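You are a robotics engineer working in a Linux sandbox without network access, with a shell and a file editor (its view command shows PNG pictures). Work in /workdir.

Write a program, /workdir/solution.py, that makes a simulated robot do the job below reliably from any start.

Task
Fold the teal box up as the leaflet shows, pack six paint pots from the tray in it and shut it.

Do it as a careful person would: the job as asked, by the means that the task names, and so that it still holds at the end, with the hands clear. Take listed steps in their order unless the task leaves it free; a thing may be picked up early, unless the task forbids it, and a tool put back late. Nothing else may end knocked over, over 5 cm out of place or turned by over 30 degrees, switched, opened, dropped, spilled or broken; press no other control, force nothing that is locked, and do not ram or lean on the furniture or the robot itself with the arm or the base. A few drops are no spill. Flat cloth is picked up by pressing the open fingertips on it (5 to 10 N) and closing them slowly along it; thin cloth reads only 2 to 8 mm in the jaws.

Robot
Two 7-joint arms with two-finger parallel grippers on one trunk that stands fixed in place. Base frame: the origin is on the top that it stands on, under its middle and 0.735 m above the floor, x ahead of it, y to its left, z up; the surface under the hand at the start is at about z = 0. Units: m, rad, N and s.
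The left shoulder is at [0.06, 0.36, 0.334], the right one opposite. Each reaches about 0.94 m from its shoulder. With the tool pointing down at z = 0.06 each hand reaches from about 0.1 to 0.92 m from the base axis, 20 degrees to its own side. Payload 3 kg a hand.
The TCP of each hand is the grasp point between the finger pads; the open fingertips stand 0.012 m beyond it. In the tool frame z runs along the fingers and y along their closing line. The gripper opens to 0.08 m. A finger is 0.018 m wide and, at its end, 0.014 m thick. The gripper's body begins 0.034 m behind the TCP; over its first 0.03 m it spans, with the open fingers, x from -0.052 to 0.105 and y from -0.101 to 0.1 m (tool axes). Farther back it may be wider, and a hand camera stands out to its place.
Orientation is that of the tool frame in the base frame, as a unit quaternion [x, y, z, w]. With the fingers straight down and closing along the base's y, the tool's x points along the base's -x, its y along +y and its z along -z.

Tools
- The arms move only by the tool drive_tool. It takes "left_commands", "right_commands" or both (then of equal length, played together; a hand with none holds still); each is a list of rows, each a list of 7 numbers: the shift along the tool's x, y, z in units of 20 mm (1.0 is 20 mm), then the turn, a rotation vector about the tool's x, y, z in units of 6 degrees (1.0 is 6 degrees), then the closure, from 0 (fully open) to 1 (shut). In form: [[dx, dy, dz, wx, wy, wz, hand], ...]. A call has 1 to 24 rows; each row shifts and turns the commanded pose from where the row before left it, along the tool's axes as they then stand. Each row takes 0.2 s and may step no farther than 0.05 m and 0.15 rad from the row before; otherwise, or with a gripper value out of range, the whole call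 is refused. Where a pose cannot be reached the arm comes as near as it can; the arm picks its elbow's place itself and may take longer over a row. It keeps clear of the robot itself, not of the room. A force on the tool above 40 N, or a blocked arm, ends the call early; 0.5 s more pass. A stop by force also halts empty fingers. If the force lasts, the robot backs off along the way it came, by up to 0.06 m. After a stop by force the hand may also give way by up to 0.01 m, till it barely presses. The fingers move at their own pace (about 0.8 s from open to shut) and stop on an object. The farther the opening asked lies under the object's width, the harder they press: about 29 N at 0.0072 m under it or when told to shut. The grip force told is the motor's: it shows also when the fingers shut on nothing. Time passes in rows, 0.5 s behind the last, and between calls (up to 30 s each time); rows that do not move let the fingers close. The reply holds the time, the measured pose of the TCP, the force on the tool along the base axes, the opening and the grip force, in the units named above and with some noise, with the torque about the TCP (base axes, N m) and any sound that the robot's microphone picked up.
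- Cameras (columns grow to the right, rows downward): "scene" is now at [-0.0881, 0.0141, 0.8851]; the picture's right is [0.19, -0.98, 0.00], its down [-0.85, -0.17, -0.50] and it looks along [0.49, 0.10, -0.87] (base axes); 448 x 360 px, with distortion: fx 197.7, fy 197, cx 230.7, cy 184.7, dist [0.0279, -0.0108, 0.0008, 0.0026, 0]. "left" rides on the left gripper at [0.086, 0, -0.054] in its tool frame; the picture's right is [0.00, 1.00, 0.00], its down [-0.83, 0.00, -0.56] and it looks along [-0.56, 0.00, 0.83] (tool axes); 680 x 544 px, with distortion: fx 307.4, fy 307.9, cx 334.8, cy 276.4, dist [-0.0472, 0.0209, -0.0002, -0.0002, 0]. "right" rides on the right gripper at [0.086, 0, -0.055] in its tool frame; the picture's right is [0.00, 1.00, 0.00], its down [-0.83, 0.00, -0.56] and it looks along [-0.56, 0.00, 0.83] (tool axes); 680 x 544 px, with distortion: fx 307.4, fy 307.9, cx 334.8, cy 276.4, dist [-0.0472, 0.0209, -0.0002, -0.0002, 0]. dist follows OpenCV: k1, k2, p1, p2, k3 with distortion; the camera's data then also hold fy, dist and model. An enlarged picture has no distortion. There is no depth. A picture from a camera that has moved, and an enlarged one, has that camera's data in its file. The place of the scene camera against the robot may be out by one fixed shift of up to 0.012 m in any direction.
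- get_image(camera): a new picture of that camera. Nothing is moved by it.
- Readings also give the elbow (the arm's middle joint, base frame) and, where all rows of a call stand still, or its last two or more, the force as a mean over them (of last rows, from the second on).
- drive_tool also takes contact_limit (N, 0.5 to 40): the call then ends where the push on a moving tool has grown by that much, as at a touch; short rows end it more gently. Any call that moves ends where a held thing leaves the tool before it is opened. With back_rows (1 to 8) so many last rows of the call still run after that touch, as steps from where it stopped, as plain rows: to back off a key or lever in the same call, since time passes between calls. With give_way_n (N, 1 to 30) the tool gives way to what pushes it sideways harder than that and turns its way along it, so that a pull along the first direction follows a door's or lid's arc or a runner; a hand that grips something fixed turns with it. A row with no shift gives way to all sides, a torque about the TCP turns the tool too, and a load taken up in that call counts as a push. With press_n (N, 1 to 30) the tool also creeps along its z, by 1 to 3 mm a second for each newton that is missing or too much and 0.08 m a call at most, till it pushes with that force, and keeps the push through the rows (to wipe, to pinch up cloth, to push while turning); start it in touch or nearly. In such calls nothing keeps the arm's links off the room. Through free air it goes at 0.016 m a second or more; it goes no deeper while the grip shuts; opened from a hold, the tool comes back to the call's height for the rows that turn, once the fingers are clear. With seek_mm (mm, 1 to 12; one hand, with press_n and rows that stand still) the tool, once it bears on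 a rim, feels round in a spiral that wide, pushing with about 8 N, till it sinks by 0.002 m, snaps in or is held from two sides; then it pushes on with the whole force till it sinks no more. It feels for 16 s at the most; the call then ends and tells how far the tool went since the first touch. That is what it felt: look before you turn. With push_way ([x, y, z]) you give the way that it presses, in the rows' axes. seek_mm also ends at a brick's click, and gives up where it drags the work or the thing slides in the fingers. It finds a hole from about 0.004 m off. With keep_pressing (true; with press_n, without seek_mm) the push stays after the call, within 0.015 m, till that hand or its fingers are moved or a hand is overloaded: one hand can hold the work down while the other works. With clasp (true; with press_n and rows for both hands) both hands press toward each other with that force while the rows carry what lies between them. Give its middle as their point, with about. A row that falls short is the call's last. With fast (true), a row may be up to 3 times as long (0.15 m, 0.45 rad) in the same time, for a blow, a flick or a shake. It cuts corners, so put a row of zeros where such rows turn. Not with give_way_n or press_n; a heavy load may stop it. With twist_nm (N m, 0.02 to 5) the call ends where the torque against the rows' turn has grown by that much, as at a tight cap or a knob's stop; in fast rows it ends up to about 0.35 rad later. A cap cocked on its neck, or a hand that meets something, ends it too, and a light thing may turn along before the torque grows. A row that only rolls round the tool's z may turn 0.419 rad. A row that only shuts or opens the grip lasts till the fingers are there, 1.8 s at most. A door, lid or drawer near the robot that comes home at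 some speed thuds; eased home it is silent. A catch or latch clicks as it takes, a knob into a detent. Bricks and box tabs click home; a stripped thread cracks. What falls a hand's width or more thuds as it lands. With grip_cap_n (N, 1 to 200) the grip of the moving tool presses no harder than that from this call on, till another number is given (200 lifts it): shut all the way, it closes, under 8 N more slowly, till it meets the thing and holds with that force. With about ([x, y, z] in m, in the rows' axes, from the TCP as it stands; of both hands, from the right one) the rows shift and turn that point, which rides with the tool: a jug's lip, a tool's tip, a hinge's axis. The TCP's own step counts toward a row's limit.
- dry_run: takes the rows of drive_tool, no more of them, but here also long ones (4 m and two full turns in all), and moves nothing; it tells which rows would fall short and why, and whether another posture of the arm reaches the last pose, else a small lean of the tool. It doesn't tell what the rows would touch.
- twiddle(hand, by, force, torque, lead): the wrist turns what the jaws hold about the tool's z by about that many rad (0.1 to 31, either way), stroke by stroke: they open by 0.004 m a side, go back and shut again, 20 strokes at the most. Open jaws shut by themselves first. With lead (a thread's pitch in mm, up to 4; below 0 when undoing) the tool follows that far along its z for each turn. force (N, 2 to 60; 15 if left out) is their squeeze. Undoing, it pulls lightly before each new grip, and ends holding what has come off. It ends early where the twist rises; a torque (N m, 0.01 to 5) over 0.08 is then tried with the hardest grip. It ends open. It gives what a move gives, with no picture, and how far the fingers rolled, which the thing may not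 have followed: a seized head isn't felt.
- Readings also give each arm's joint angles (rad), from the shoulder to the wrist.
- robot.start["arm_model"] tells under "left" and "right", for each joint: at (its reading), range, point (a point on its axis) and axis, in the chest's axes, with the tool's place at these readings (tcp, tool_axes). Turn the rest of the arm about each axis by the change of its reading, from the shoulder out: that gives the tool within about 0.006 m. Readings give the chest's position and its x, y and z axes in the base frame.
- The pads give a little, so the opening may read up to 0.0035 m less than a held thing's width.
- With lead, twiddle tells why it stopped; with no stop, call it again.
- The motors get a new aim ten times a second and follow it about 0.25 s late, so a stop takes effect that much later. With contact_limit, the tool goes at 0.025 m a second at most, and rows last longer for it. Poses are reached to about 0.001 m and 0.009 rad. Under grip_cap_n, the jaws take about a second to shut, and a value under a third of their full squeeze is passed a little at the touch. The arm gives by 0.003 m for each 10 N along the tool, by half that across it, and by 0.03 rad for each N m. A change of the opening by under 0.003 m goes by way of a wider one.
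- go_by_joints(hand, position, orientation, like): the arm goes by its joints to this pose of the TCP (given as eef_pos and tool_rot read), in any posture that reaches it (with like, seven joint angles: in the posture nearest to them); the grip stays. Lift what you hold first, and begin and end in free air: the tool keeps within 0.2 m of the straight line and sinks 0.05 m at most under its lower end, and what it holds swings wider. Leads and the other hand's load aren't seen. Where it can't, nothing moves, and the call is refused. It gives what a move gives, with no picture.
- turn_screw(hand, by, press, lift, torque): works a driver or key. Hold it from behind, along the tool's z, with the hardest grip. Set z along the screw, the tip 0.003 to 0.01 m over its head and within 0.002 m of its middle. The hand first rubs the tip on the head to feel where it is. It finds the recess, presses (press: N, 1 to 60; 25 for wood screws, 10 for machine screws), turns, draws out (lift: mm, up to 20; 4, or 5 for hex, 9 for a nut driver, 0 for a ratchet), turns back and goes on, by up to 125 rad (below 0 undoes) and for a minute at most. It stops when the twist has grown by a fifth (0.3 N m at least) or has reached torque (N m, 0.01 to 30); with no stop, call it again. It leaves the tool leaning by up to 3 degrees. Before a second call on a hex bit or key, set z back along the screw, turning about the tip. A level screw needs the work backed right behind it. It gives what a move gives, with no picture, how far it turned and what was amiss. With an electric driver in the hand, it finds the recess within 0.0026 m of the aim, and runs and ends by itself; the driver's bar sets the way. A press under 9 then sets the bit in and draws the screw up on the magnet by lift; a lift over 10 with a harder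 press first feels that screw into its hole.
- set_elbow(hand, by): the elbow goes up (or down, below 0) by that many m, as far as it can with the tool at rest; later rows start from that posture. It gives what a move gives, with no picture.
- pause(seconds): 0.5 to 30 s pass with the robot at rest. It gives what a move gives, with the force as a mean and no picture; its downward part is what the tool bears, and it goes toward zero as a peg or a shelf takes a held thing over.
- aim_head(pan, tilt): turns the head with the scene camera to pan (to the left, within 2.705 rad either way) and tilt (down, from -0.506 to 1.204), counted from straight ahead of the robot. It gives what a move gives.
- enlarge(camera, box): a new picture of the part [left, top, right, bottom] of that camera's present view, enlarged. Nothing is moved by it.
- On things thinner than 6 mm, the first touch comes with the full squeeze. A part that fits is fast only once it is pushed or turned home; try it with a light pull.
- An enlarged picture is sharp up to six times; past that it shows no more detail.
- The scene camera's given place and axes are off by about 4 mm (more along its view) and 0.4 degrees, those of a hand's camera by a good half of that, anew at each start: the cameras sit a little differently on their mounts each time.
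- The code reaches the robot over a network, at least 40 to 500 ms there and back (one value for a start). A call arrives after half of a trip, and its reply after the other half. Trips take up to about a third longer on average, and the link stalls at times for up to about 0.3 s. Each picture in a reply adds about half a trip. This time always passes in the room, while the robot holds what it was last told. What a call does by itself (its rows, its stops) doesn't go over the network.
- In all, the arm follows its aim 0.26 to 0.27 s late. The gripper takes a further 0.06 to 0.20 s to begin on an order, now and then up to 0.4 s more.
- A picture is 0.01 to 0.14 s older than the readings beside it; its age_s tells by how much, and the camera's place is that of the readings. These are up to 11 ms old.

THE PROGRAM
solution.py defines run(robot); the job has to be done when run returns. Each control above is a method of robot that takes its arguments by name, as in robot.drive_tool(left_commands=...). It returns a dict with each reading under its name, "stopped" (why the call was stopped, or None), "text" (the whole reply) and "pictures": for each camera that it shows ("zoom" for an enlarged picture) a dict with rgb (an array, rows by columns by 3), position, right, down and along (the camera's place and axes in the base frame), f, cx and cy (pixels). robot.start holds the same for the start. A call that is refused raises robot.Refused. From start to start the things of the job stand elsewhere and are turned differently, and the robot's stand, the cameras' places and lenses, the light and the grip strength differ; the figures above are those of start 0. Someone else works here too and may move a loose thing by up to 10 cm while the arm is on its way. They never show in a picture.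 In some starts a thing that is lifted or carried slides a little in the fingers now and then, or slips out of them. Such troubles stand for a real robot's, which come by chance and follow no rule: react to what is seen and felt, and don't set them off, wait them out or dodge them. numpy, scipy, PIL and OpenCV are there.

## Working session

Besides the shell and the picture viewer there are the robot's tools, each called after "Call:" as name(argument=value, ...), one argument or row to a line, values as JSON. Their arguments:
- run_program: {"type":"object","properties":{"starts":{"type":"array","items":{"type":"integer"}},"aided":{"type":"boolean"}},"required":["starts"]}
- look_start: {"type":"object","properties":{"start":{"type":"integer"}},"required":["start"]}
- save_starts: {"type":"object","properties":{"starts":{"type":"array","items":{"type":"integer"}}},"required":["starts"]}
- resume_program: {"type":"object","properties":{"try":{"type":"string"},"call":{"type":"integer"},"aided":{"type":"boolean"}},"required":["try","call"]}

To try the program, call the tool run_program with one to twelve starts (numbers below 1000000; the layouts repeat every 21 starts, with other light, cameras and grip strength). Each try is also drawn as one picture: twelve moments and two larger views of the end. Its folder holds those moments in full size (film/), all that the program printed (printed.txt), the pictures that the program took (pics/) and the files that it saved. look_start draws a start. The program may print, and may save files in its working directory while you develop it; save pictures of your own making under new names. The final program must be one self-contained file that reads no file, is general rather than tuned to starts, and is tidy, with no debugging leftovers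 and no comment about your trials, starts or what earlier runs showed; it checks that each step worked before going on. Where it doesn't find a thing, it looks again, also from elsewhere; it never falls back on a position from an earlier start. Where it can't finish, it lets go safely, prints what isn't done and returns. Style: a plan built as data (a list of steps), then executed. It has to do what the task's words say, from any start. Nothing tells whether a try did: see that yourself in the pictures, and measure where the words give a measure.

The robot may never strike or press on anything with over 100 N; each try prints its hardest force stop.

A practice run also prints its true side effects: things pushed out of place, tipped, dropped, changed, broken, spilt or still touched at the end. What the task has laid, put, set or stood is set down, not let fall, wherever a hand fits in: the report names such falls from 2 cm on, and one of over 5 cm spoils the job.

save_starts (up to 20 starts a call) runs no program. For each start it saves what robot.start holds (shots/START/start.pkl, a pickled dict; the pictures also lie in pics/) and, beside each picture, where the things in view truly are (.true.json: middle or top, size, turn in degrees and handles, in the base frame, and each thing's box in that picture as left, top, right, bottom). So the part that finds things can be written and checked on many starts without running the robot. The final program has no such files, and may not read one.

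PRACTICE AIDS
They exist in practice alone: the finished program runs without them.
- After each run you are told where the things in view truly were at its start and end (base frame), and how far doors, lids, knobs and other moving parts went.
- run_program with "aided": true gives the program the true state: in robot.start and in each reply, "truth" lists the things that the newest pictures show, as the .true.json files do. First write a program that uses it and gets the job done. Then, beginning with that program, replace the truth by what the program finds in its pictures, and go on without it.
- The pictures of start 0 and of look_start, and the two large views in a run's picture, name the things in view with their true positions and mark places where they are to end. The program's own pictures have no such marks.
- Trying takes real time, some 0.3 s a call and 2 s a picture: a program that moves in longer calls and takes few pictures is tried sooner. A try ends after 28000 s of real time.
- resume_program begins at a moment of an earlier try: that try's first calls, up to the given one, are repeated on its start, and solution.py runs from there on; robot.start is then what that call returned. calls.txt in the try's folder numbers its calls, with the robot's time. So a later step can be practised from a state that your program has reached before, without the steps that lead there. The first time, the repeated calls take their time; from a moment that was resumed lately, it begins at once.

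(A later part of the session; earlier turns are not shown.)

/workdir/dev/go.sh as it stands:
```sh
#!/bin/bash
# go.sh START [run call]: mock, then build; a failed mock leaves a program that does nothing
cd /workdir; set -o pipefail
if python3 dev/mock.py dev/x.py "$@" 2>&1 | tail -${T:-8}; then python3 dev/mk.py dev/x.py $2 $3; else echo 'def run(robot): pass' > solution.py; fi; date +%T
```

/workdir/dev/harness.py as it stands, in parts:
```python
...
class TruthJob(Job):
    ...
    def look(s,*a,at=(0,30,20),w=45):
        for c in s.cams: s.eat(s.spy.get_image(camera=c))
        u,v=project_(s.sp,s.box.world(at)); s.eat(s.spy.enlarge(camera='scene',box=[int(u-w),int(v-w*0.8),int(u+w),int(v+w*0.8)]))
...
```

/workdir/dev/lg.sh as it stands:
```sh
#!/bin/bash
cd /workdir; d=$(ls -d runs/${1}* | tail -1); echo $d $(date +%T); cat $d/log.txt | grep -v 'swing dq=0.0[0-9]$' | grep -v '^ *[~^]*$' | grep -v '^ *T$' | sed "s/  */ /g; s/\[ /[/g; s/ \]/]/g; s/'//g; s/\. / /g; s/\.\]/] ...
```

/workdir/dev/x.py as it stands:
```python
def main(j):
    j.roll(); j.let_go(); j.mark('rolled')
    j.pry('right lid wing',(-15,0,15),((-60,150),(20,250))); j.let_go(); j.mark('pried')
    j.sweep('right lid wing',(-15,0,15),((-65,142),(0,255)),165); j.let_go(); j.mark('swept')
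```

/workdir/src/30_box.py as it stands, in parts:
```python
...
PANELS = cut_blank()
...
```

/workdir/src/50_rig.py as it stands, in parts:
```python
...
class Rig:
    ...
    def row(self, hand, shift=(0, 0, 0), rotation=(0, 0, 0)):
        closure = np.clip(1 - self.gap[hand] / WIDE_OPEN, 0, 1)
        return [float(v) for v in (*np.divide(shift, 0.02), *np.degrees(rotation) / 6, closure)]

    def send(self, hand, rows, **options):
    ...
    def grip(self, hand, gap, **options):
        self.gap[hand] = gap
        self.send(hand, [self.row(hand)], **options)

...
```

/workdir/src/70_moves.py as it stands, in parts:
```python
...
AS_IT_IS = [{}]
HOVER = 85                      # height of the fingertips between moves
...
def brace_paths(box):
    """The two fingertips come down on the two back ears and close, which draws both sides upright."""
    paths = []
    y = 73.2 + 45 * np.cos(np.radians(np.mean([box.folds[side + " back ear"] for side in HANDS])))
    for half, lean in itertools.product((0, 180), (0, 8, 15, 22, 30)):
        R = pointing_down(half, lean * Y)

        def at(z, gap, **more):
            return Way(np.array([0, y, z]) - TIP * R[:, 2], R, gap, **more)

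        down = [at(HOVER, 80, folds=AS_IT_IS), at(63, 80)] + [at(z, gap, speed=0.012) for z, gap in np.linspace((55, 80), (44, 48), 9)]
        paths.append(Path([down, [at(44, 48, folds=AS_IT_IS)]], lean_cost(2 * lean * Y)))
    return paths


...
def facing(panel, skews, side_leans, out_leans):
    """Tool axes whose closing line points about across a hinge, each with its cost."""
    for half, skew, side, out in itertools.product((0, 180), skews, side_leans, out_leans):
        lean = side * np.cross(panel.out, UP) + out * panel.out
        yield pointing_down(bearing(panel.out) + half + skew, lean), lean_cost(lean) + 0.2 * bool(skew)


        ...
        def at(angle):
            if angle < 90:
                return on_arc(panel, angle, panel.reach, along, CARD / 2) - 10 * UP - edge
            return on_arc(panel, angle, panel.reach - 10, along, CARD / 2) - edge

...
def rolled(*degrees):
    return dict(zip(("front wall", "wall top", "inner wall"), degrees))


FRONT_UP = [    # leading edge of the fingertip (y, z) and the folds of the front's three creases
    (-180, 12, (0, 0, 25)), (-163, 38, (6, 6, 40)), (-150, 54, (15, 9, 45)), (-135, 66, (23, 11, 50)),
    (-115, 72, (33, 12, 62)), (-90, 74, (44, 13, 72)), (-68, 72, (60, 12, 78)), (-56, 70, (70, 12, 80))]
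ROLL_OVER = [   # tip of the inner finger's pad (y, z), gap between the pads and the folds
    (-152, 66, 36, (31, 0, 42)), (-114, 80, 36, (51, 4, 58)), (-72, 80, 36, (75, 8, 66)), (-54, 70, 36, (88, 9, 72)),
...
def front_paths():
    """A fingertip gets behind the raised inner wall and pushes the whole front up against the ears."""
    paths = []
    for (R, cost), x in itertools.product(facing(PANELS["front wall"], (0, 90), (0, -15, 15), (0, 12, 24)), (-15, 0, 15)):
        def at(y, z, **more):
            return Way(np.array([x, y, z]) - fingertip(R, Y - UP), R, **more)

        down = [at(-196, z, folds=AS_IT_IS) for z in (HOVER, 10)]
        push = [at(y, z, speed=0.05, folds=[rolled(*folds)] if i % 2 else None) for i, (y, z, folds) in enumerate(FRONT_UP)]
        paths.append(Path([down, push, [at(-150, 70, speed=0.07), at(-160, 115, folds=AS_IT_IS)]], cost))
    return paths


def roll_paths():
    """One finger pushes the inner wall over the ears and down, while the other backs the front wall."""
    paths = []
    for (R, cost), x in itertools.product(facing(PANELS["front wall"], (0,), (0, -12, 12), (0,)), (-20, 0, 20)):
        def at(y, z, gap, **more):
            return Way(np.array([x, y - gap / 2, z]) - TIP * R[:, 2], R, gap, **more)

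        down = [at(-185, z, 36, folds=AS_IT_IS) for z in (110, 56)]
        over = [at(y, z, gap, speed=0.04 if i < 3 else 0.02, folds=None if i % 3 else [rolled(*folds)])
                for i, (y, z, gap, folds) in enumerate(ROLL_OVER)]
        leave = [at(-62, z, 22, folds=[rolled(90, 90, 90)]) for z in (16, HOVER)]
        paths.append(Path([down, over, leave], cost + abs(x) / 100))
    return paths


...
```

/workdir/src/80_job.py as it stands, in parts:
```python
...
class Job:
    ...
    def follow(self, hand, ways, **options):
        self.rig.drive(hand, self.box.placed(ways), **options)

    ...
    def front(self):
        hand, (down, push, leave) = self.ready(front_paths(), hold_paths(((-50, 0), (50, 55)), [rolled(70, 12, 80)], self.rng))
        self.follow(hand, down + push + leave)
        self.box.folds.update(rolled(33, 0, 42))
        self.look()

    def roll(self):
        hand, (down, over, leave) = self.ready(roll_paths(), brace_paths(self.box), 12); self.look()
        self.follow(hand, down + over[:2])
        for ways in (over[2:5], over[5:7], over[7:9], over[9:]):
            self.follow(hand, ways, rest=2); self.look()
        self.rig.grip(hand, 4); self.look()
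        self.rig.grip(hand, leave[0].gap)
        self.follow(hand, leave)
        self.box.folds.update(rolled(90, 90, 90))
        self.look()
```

```bash
cd /workdir && python3 - <<'E'
p='src/70_moves.py'; s=open(p).read()
s=s.replace("np.linspace((55, 80), (44, 48), 9)]","np.linspace((54, 80), (41, 42), 10)]").replace("at(44, 48, folds=AS_IT_IS)","at(43, 42, folds=AS_IT_IS)")
s=s.replace("leave = [at(-62, z, 22, folds=[rolled(90, 90, 90)]) for z in (16, HOVER)]","leave = [at(-43, z, 60, folds=[rolled(90, 90, 90)]) for z in (16, HOVER)]")
s=s.replace('facing(PANELS["front wall"], (0,), (0, -12, 12), (0,)), (-20, 0, 20))','facing(PANELS["front wall"], (0,), (0,), (0,)), (-30, -15, 0, 15, 30))')
open(p,'w').write(s)
p='src/80_job.py'; s=open(p).read()
s=s.replace('''        self.follow(hand, down + over[:2])
        for ways in (over[2:5], over[5:7], over[7:9], over[9:]):
            self.follow(hand, ways, rest=2); self.look()
        self.rig.grip(hand, 4); self.look()
''','''        self.follow(hand, down + over)
        self.rig.grip(hand, 7); self.look()
        for n in (15,22,29):
            self.rig.send(hand, [self.rig.row(hand)] * 8, press_n=n); self.look()
        self.rig.grip(hand, 0); self.look()
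''')
open(p,'w').write(s)
E
T=1 dev/go.sh 11 031 215
```

```text
== swept t=94 calls 41 cpu 6 [ 0.355  0.202 -2.   ]
19:10:05
```

Call:
resume_program(
  try="031_start11",
  call=215,
  aided=true,
)

```text
start 11: the program ran to its end; ended at 444 s after 11 calls; force stops 1, the hardest at 48 N; side effects: paint box right front ear is still touched; paint box right back ear is still touched; paint box left back ear is still touched; picture: runs/037_start11/film.png
truly, at the start (base frame, m): teal box middle [0.196, 0.149, 0.002], turned -61.0 degrees; paint pot middle [0.165, -0.119, 0.018], turned -57.0 degrees; teal box inside top [0.197, 0.15, 0.003], turned -61.0 degrees; paint pot middle [0.257, -0.151, 0.018], turned -55.0 degrees; paint pot middle [0.101, -0.149, 0.018], turned -85.0 degrees; paint pot middle [0.13, -0.21, 0.018], turned -71.0 degrees; paint pot middle [0.193, -0.181, 0.018], turned -83.0 degrees; paint pot middle [0.228, -0.09, 0.018], turned -69.0 degrees; folded blue t-shirt middle [0.326, -0.467, 0.031], turned -89.0 degrees; folded green t-shirt middle [0.328, -0.463, 0.01], turned -91.0 degrees; box leaflet middle [0.641, 0.166, 0.133], turned -101.0 degrees; teal box right lid wing middle [0.421, 0.161, 0.002], turned to 0.0 degrees (shut 90.0, open 0.0); teal box right back ear middle [0.338, 0.103, 0.002], turned to 0.0 degrees (shut 90.0, open 0.0)
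truly, at the end (base frame, m): teal box middle [0.356, 0.203, 0.002], turned -1.0 degrees; paint pot middle [0.165, -0.119, 0.018], turned -57.0 degrees; teal box inside top [0.356, 0.205, 0.003], turned -1.0 degrees; paint pot middle [0.257, -0.151, 0.018], turned -55.0 degrees; paint pot middle [0.101, -0.149, 0.018], turned -85.0 degrees; paint pot middle [0.13, -0.21, 0.018], turned -71.0 degrees; paint pot middle [0.193, -0.181, 0.018], turned -83.0 degrees; paint pot middle [0.228, -0.09, 0.018], turned -69.0 degrees; teal box right front ear middle [0.409, 0.121, 0.027], turned to 75.8 degrees (shut 90.0, open 0.0); teal box back wall middle [0.359, 0.305, 0.002], turned to 0.1 degrees (shut 90.0, open 0.0); teal box right back ear middle [0.414, 0.282, 0.027], turned to 76.2 degrees (shut 90.0, open 0.0); teal box left back ear middle [0.302, 0.285, 0.027], turned to 74.1 degrees (shut 90.0, open 0.0); teal box front wall middle [0.354, 0.101, 0.004], turned to 4.6 degrees (shut 90.0, open 0.0); teal box wall top middle [0.353, 0.072, 0.006], turned to 1.2 degrees (shut 90.0, open 0.0); teal box right side middle [0.44, 0.201, 0.027], turned to 91.0 degrees (shut 90.0, open 0.0); teal box left front ear middle [0.299, 0.123, 0.027], turned to 74.2 degrees (shut 90.0, open 0.0)
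truly, parts that move: teal box right lid wing turns from 90 (shut) to 0 (open) degrees: 0 at the start, 0 to 0 on the way, 0 at the end; teal box right back ear turns from 90 (shut) to 0 (open) degrees: 0 at the start, 0 to 77.2 on the way, 76.2 at the end; teal box left back ear turns from 90 (shut) to 0 (open) degrees: 74.7 at the start, 74.1 to 76.7 on the way, 74.1 at the end; teal box inner wall turns from 90 (shut) to 0 (open) degrees: 42.2 at the start, 42 to 42.2 on the way, 42 at the end; teal box back wall turns from 90 (shut) to 0 (open) degrees: 0 at the start, 0 to 1.7 on the way, 0.1 at the end; teal box wall top turns from 90 (shut) to 0 (open) degrees: 1.4 at the start, 1.2 to 1.4 on the way, 1.2 at the end; teal box left side turns from 90 (shut) to 0 (open) degrees: 73.6 at the start, 73.6 to 89.7 on the way, 89.7 at the end; teal box front wall turns from 90 (shut) to 0 (open) degrees: 29.8 at the start, 4.5 to 29.8 on the way, 4.6 at the end
```

```bash
cd /workdir && dev/lg.sh
```

```text
runs/037_start11 19:11:39
 opt l c1.09 p[0 88] cam90 lean[-0 15] gap42
 opt r c0.47 p[30 -170] cam0 lean[-0 -0] gap36
221 t429 r [29.7 -203.4 122.2] F [-0.3 -0.3 -0] M o36.2 h-0
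222 t432 l [0.2 88.5 55.5] F [0.1 1.6 9.3] M o41.6 h1
223 t434 l [0.3 89.3 55.2] F [-0.2 1.2 10.1] M o41.5 h-0
 T @[0.355 0.202 -2] tilt2 BW=2 RBE=77 LBE=76 IW=42 RS=90 LS=90
225 t439 r [30 -81 86.6] F [-0.2 -1.1 -0.4] M o36.2 h12
226 t443 r [30.3 -64 57.7] F [-1.6 2.7 2.3] M o28.2 h7 stopped in row 17 (right hand): the force on the tool passed its limit at 48 N (the readings are from after the stop); the commanded pose is now the measured one
l(**{hand + "_commands": rows[i:i + 24]}, **options),
 may_stop="contact_limit" in options)
 File "solution.py", line 413, in take
 raise Failed(reply["stopped"])
<run_path>.Failed: stopped in row 17 (right hand): the force on the tool passed its limit at 48 N (the readings are from after the stop); the commanded pose is now the measured one
```

```bash
cd /workdir && python3 - <<'E'
p='src/70_moves.py'; s=open(p).read()
a=s.index('FRONT_UP = ['); b=s.index('ROLL_OVER = [')
s=s[:a]+'''FRONT_UP = [    # leading edge of the fingertip (y, z) and the folds of the front's three creases
    (-180, 12, (0, 0, 25)), (-163, 38, (6, 6, 40)), (-138, 61, (20, 10, 50)), (-118, 70, (30, 10, 58)),
    (-100, 77, (45, 10, 58)), (-77, 80, (62, 10, 58)), (-55, 78, (78, 10, 58)), (-37, 73, (91, 10, 58))]
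'''+s[b:]
s=s.replace("(-30, -15, 0, 15, 30))","(-12, 0, 12))").replace("[at(-150, 70, speed=0.07), at(-160, 115, folds=AS_IT_IS)]","[at(-70, 84, speed=0.07), at(-140, 84, speed=0.07), at(-150, 115, folds=AS_IT_IS)]")
open(p,'w').write(s)
p='src/80_job.py'; s=open(p).read()
s=s.replace("[rolled(70, 12, 80)]","[rolled(91, 10, 58)]").replace("rolled(33, 0, 42)","rolled(46, 0, 30)")
s=s.replace("        self.follow(hand, down + push + leave)\n","        self.follow(hand, down + push, rest=2); self.look()\n        self.follow(hand, leave)\n")
open(p,'w').write(s)
E
sed -i "s/^def main(j):/def main(j):\n    j.front(); j.let_go(); j.mark('front')/" dev/x.py; T=1 dev/go.sh 11 031 198
```

```text
== swept t=115 calls 50 cpu 7 [ 0.354  0.203 -2.   ]
19:17:00
```

Call:
resume_program(
  try="031_start11",
  call=198,
  aided=true,
)

```text
start 11: the program ran to its end; ended at 482 s after 52 calls; force stops 0; side effects: none; picture: runs/038_start11/film.png
truly, at the start (base frame, m): teal box middle [0.196, 0.149, 0.002], turned -61.0 degrees; paint pot middle [0.165, -0.119, 0.018], turned -57.0 degrees; teal box inside top [0.197, 0.15, 0.003], turned -61.0 degrees; paint pot middle [0.257, -0.151, 0.018], turned -55.0 degrees; paint pot middle [0.101, -0.149, 0.018], turned -85.0 degrees; paint pot middle [0.13, -0.21, 0.018], turned -71.0 degrees; paint pot middle [0.193, -0.181, 0.018], turned -83.0 degrees; paint pot middle [0.228, -0.09, 0.018], turned -69.0 degrees; folded blue t-shirt middle [0.326, -0.467, 0.031], turned -89.0 degrees; folded green t-shirt middle [0.328, -0.463, 0.01], turned -91.0 degrees; box leaflet middle [0.641, 0.166, 0.133], turned -101.0 degrees; teal box right lid wing middle [0.421, 0.161, 0.002], turned to 0.0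 degrees (shut 90.0, open 0.0); teal box right back ear middle [0.338, 0.103, 0.002], turned to 0.0 degrees (shut 90.0, open 0.0)
truly, at the end (base frame, m): teal box middle [0.355, 0.195, 0.002], turned -3.0 degrees; paint pot middle [0.165, -0.119, 0.018], turned -57.0 degrees; teal box inside top [0.355, 0.197, 0.003], turned -3.0 degrees; paint pot middle [0.257, -0.151, 0.018], turned -55.0 degrees; paint pot middle [0.101, -0.149, 0.018], turned -85.0 degrees; paint pot middle [0.13, -0.21, 0.018], turned -71.0 degrees; paint pot middle [0.193, -0.181, 0.018], turned -83.0 degrees; paint pot middle [0.228, -0.09, 0.018], turned -69.0 degrees; teal box right lid wing middle [0.461, 0.393, 0.009], turned to 23.6 degrees (shut 90.0, open 0.0); teal box left lid wing middle [0.265, 0.402, 0.002], turned to 0.2 degrees (shut 90.0, open 0.0); teal box left back ear middle [0.296, 0.28, 0.032], turned to 72.1 degrees (shut 90.0, open 0.0); teal box lid middle [0.364, 0.394, 0.002], turned to 0.0 degrees (shut 90.0, open 0.0); teal box back wall middle [0.36, 0.298, 0.002], turned to -0.0 degrees (shut 90.0, open 0.0); teal box lid flap middle [0.368, 0.487, 0.002], turned to 0.2 degrees (shut 90.0, open 0.0); teal box left side middle [0.266, 0.199, 0.027], turned to 78.3 degrees (shut 90.0, open 0.0); teal box right side middle [0.444, 0.191, 0.027], turned to 79.2 degrees (shut 90.0, open 0.0)
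truly, parts that move: teal box right lid wing turns from 90 (shut) to 0 (open) degrees: 0 at the start, 0 to 23.6 on the way, 23.6 at the end; teal box right back ear turns from 90 (shut) to 0 (open) degrees: 0 at the start, -0.7 to 142.6 on the way, 72.4 at the end; teal box right front ear turns from 90 (shut) to 0 (open) degrees: 75.2 at the start, 75.1 to 105.6 on the way, 78.4 at the end; teal box lid flap turns from 90 (shut) to 0 (open) degrees: 0.3 at the start, 0.2 to 0.3 on the way, 0.2 at the end; teal box lid turns from 90 (shut) to 0 (open) degrees: 0 at the start, -0.2 to 0.1 on the way, 0 at the end; teal box front wall turns from 90 (shut) to 0 (open) degrees: 0.1 at the start, -0.3 to 94.1 on the way, 50.1 at the end; teal box left front ear turns from 90 (shut) to 0 (open) degrees: 75 at the start, 74.8 to 104.4 on the way, 77.9 at the end; teal box right side turns from 90 (shut) to 0 (open) degrees: 68.4 at the start, 68.4 to 90.5 on the way, 79.2 at the end
```

```bash
cd /workdir && dev/lg.sh
```

```text
runs/038_start11 19:21:57
 opt l c0.68 p[-30 95] cam-155 lean[29 5] gap80
 opt r c0.30 p[-15 -189] cam-90 lean[-0 -12] gap0
203 t394 r [-15 -204.4 95.7] F [0.2 0 -0.2] M o0.1 h0
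204 t396 l [-29.9 94.6 25.4] F [-0.3 0.3 -0.2] M o80.0 h-0
205 t398 l [-29.8 94.9 21.4] F [-3.8 2.1 18.9] M o79.7 h0
206 t403 r [-14.7 -79 91.4] F [-1.1 -1.9 1.9] M o0.1 h24
207 t405 r [-14.1 -46.9 84.8] F [0.2 -1.7 1.2] M o0.1 h24
 T @[0.354 0.202 -2] IW=54 LBE=75 WT=10 FW=94 LFE=104 RFE=106 RBE=75
209 t408 r [-14.5 -159.7 126.6] F [0.2 1.1 -1.3] M o0.1 h24
 T @[0.355 0.202 -2] IW=30 WT=0 LS=74 FW=46
211 t410 l [-30.5 93.9 101.8] F [-0.8 -0 -0.3] M o80.2 h-0
== front call 211 real 187 cpu 2
 opt l c1.74 p[0 90] cam90 lean[-0 21] gap42
 opt r c0.19 p[0 -170] cam0 lean[-0 -0] gap36
215 t420 r [-0.2 -202.9 122.2] F [-0.1 -0.1 0] M o36.5 h0
216 t424 l [0.4 89.9 55.1] F [0.8 1 7.7] M o41.1 h0
217 t425 l [0.4 90.3 53.8] F [-0.6 1.3 9.2] M o40.4 h-0
 T @[0.355 0.202 -2] tilt1 LBE=76 RBE=77 LS=92 RS=90
219 t431 r [0 -81.6 87.1] F [-0.7 -3.1 0.7] M o35.6 h11
220 t436 r [0.5 -71.1 33.6] F [-1.5 -0.7 11.4] M o14.4 h12
221 t438 r [0.3 -73.1 31.4] F [-1.2 -4.1 10.1] M o10.2 h12
 T @[0.355 0.201 -2] IW=125 FW=91 WT=51 RFE=90 LFE=90
223 t440 r [0.6 -72.6 30.8] F [-3.3 -7.6 14.5] M o9.3 h12
 T @[0.355 0.201 -2] IW=121 WT=58
225 t443 r [1.4 -72.6 22.7] F [-2.2 -9.6 17.6] M o9.2 h12
 T @[0.355 0.202 -2] IW=120 WT=60
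227 t445 r [1.6 -73.4 22.4] F [-4 -13.8 29] M o9.2 h12
 T @[0.355 0.202 -2]
229 t447 r [1.7 -73.4 22.4] F [-4.4 -13.8 29.6] M o8.6 h12
 T @[0.355 0.202 -2] WT=61
231 t448 r [1.7 -72 22.2] F [-2 -11.3 26.1] M o60.2 h12
232 t450 r [-3.4 -74.3 85.9] F [0.8 -0.9 0.8] M o60.2 h12
 T @[0.352 0.196 -4] tilt5 IW=73 WT=35 BW=5 FW=51 RBE=74 RFE=88 LFE=88
234 t452 l [0.3 95.2 133.6] F [-0.2 -0.2 -0.6] M o41.5 h1
== rolled call 234 real 239 cpu 2
 opt r c1.12 p[-56 176] cam-109 lean[15 -16] gap80
 opt l c1.06 p[142 230] cam-90 lean[-0 27] gap0
238 t463 r [-56.4 175.9 118.5] F [-0.1 -0.1 -0] M o79.9 h-0
239 t464 l [142.7 229.6 97.1] F [0 -0.2 0.1] M o0.0 h-0
240 t466 r [-56.6 174.9 37.1] F [0.2 0.1 -0.2] M o79.9 h-0
241 t468 r [-56 176.1 29.8] F [-2 -2.7 10.4] M o78.9 h-0
242 t470 l [142.8 230.4 17.4] F [0.4 0.5 -0.5] M o0.0 h26
243 t471 l [141.7 229.9 15.2] F [-0.4 0.1 2.3] M o0.0 h25
244 t472 l [141.7 229.9 15.2] F [-0.2 -1.1 2.3] M o0.0 h25
245 t474 l [141.7 229.9 15.2] F [0.6 -0.9 3] M o0.0 h25
246 t475 l [142.8 230.3 15.2] F [-1.1 0.8 3.4] M o0.0 h25
247 t477 l [132.3 232.4 16.3] F [14 4 0.2] M o0.0 h25
248 t481 l [129.3 229.8 98.8] F [-0.1 0.2 -0.2] M o0.0 h25
 T @[0.355 0.197 -3] LBE=72 BW=0 RLW=24 RBE=72 LS=78
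250 t482 r [-54.6 171.6 99.6] F [-0.2 -0.3 -0.6] M o79.8 h0
ns)
 File "solution.py", line 438, in drive
 self.send(hand, rows + [self.row(hand)] * rest, **options)
 File "solution.py", line 427, in send
 self.check_aim(hand)
 File "solution.py", line 469, in check_aim
 raise Failed(f"the {hand} hand fell short of its aim")
<run_path>.Failed: the right hand fell short of its aim
```

```bash
cd /workdir; ls; wc -l src/* dev/*
```

```text
dev
my
pics
runs
shots
solution.py
src
start0
   64 src/10_util.py
  146 src/20_arm.py
  172 src/30_box.py
   87 src/50_rig.py
  185 src/60_planner.py
  204 src/70_moves.py
  189 src/80_job.py
   20 dev/base.py
   40 dev/e1.py
   23 dev/e10.py
   27 dev/e2.py
   12 dev/e3.py
   29 dev/e4.py
   17 dev/e5.py
   17 dev/e6.py
   25 dev/e7.py
   32 dev/e8.py
   11 dev/e9.py
   17 dev/env.py
    4 dev/go.sh
   71 dev/harness.py
   21 dev/kin.py
    2 dev/lg.sh
   90 dev/lib1.py
   10 dev/mk.py
   50 dev/mock.py
   11 dev/mont.py
   31 dev/old_ear.txt
   13 dev/t1.py
   16 dev/t2.py
   23 dev/t3.py
   15 dev/t4.py
   24 dev/t5.py
   18 dev/t6.py
   13 dev/t7.py
   12 dev/t8.py
   12 dev/t9.py
    6 dev/truthroom.py
   13 dev/vt.py
    5 dev/x.py
 1777 total
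```

```bash
cd /workdir; cat src/10_util.py src/30_box.py
```

```text
"""Fold the teal mailer box, pack the six paint pots in it and shut it.

One hand holds the card down while the other folds it. The job is the list PLAN at the end of this file.
Each step offers many ways of doing it, a planner picks one that both arms can reach, and the result is
checked before the next step begins. Lengths in the box's or the tool's own frame are mm, all others m.
"""
import itertools
from collections import namedtuple

import cv2
import numpy as np
from scipy import ndimage, optimize, sparse, spatial
from scipy.sparse import csgraph
from scipy.spatial.transform import Rotation

MM = 0.001
X, Y, UP = np.eye(3)
HANDS = ("left", "right")
OTHER = {"left": "right", "right": "left"}


class Failed(Exception):
    """A step did not have the result it should have."""


def unit(v):
    v = np.asarray(v, float)
    return v / np.linalg.norm(v, axis=-1, keepdims=True)


def length(v):
    return np.sqrt(np.einsum("...i,...i", v, v))


def turn(axis, degrees):
    """Rotation matrix about a unit axis; a stack of them for an array of angles."""
    K = np.array([[0, -axis[2], axis[1]], [axis[2], 0, -axis[0]], [-axis[1], axis[0], 0]])
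    angle = np.radians(np.asarray(degrees, float))[..., None, None]
    return np.eye(3) + np.sin(angle) * K + (1 - np.cos(angle)) * (K @ K)


def heading(degrees):
    return turn(UP, degrees) @ X


def bearing(v):
    return np.degrees(np.arctan2(v[1], v[0]))


def wrap(degrees):
    return (degrees + 180) % 360 - 180


def pointing_down(closing, lean=(0, 0, 0)):
    """Tool axes with the closing line on the given bearing and the wrist leaning by a vector of degrees."""
    y = heading(closing)
    tilt = Rotation.from_rotvec(np.cross(UP, lean), degrees=True).as_matrix()
    return tilt @ np.column_stack([np.cross(y, -UP), y, -UP])


def block_distance(points, low, high):
    """Signed distance from points to an axis-parallel block."""
    out = np.maximum(low - points, points - high)
    return length(np.maximum(out, 0)) + np.minimum(np.maximum(np.maximum(out[..., 0], out[..., 1]), out[..., 2]), 0)


# ---------------------------------------------------------------- the box and the things around it
# Box frame: origin under the middle of the base, x to the right side, y toward the lid.

CARD = 3.2
POT_RADIUS, POT_HEIGHT, TRAY_FLOOR = 19, 27, 4
TRAY_SIZE = np.array([0.22, 0.15, 0.012])
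LEAFLET_SIZE, LEAFLET_SLANT = np.array([0.42, 0.193, 0.265]), 0.14

Panel = namedtuple("Panel", "parent hinge out reach outline")


def cut_blank():
    """The panels as they lie flat: the middle of each hinge, the way out to the free edge and the outline."""
    panels = {}

    def add(name, parent, hinge, out, outline):
        outline = np.array([(*corner, CARD / 2) for corner in outline])
        hinge, out = np.array([*hinge, CARD / 2]), np.array([*out, 0.0])
        panels[name] = Panel(parent, hinge, out, ((outline - hinge) @ out).max(), outline)

    def across(name, parent, out, half):
        add(name, parent, (0, half[0][1]), (0, out), half + [(-x, y) for x, y in half[::-1]])

    across("base", None, 1, [(84, -76.5), (84, 76.5)])
    across("front wall", "base", -1, [(84, -76.5), (84, -127.5)])
    across("wall top", "front wall", -1, [(84, -127.5), (82, -134)])
    across("inner wall", "wall top", -1, [(80, -134), (77.5, -182)])
    across("back wall", "base", 1, [(83.5, 76.5), (83.5, 127.5)])
    across("lid", "back wall", 1, [(79.5, 127.5), (79.5, 270.5)])
    across("lid flap", "lid", 1, [(73, 270.5), (62, 312.5)])
    wing = [(79.5, 133), (88, 135), (97, 142), (107, 156), (114, 167), (121.5, 182), (121.5, 247), (79.5, 263)]
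    ear = [(87, 73.2), (87, 131), (123, 131), (132.5, 112), (132.5, 73.2)]
    for side, sx in (("left", -1), ("right", 1)):
        add(f"{side} side", "base", (84 * sx, 0), (sx, 0),
            [(sx * x, y) for x, y in ((84, -73.2), (134.5, -73.2), (134.5, 73.2), (84, 73.2))])
        add(f"{side} lid wing", "lid", (79.5 * sx, 214.5), (sx, 0), [(sx * x, y) for x, y in wing])
        for end, sy in (("front", -1), ("back", 1)):
            add(f"{side} {end} ear", f"{side} side", (84 * sx, 73.2 * sy), (0, sy), [(sx * x, sy * y) for x, y in ear])
    return panels


PANELS = cut_blank()


def along_outline(outline, spacing):
    return np.concatenate([np.linspace(a, b, int(np.ceil(length(b - a) / spacing)), endpoint=False)
                           for a, b in zip(outline, np.roll(outline, -1, 0))])


def cover(outline):
    middle = outline.mean(0)
    return np.concatenate([along_outline(middle + (outline - middle) * scale, spacing)
                           for scale, spacing in ((1, 8), (0.6, 15), (0.25, 20))])


PANEL_POINTS = {name: cover(panel.outline) for name, panel in PANELS.items()}

# A tool pose to pass. If it names the states that the box may then be in, the planner checks it.
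Way = namedtuple("Way", "p R gap speed folds", defaults=(0, 0.12, None))


class Box:
    """Where the box lies and how far each crease is folded, in degrees."""

    def __init__(self, x, y, yaw, folds=None):
        self.place = np.array([x, y, yaw], float)
        self.origin, self.axes = np.array([x, y, 0.0]), turn(UP, yaw)
        self.folds = dict(folds or {})

    def moved(self, place):
        return Box(*place, self.folds)

    def folded(self, folds):
        return Box(*self.place, {**self.folds, **folds})

    def world(self, points):
        return self.origin + np.asarray(points) * MM @ self.axes.T

    def local(self, points):
        return (points - self.origin) @ self.axes / MM

    def placed(self, ways):
        return [way._replace(p=self.world(way.p), R=self.axes @ way.R) for way in ways]

    def frames(self):
        frames = {}
        for name, panel in PANELS.items():
            R, t = frames.get(panel.parent, (np.eye(3), np.zeros(3)))
            turned = R @ turn((panel.out[1], -panel.out[0], 0), self.folds.get(name, 0))
            frames[name] = turned, R @ panel.hinge + t - turned @ panel.hinge
        return frames

    def points(self):
        frames = self.frames()
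        return self.world(np.concatenate([p @ frames[name][0].T + frames[name][1] for name, p in PANEL_POINTS.items()]))

    def gone(self, other):
        """How far the farthest corner of the blank has to go to lie as the other does."""
        ends = [(x, y, 0) for x in (-84, 84) for y in (-182, 312)]
        return length(self.world(ends) - other.world(ends)).max()

    def raised_points(self):
        points = self.points()
        return points[points[:, 2] > 2 * CARD * MM]


def post_distance(points, x, y, radius, top):
    return np.maximum(np.hypot(points[..., 0] - x, points[..., 1] - y) - radius, points[..., 2] - top)


def in_frame(points, place):
    return (points - (place[0], place[1], 0)) @ turn(UP, place[2])


class Room:
    """All that is to be kept clear of besides the box. Places are (x, y, yaw)."""

    def __init__(self, shoulders):
        self.shoulders = shoulders
        self.leaflet = None             # middle of its lower edge, its x along that edge and its y to its back
        self.tray = None
        self.pots = []                  # middles of their lids

    def robot_distance(self, points):
        parts = [post_distance(points, -0.015, 0, 0.03, 2), post_distance(points, 0, 0, 0.052, 0.08),
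                 block_distance(points, (-0.09, -0.032, 0.06), (0.075, 0.032, 0.105))]
        for x, y, z in self.shoulders:
            parts += [post_distance(points, x, y, 0.072, z - 0.1),
                      block_distance(points, (x - 0.155, y - 0.095, -1), (x - 0.02, y + 0.095, 0.09))]
        return np.min(parts, axis=0)

    def leaflet_distance(self, points):
        p = in_frame(points, self.leaflet)
        width, depth, height = LEAFLET_SIZE
        return np.maximum(block_distance(p, (-width / 2, 0, -1), (width / 2, depth, height)),
                          p @ unit((0, -height, LEAFLET_SLANT)))

    def tray_distance(self, points):
        return block_distance(in_frame(points, self.tray), -TRAY_SIZE * (0.5, 0.5, 100), TRAY_SIZE * (0.5, 0.5, 1))

    def bounds_distance(self, points):
        """The arms keep off the far wall, under its shelf and over whatever lies beyond the right arm."""
        return np.min([0.74 - points[..., 0], block_distance(points, (0.46, -2, 0.69), (2, 2, 2)),
                       block_distance(points, (0.14, -2, -1), (2, -0.33, 0.05))], axis=0)

    def distance(self, points):
        return np.min([self.robot_distance(points), self.leaflet_distance(points), self.bounds_distance(points)], axis=0)

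    def card_distance(self, points):
        return np.minimum(self.distance(points), self.tray_distance(points))

    def slide(self, box, goal, count=12):
        """Places by which the box gets to a goal on the table, on a short way that keeps off the things around."""
        points, scale = box.local(box.points())[::3] * MM, np.array([1, 1, 0.003])

        def places(inner):
            return np.vstack([box.place, inner.reshape(-1, 3) / scale, goal])

        def faults(inner):
            all_places = places(inner)
            cloud = points @ inverse(turn(UP, all_places[:, 2])) + (all_places * (1, 1, 0))[:, None]
            crowding = length(np.maximum(0.014 - self.card_distance(cloud), 0))
            return np.append(np.diff(all_places * scale, axis=0), 2 * crowding)

        straight = np.linspace(box.place, goal, count + 1)[1:-1] * scale
        return places(optimize.least_squares(faults, straight.ravel(), x_scale=0.01, max_nfev=25).x)

    def pot_points(self, spare=None):
        rim = heading(np.arange(0, 360, 24)) * (POT_RADIUS - CARD / 2) * MM - CARD / 2 * MM * UP
        return np.concatenate([np.zeros((0, 3))] + [pot + rim for pot in self.pots if pot is not spare])
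```

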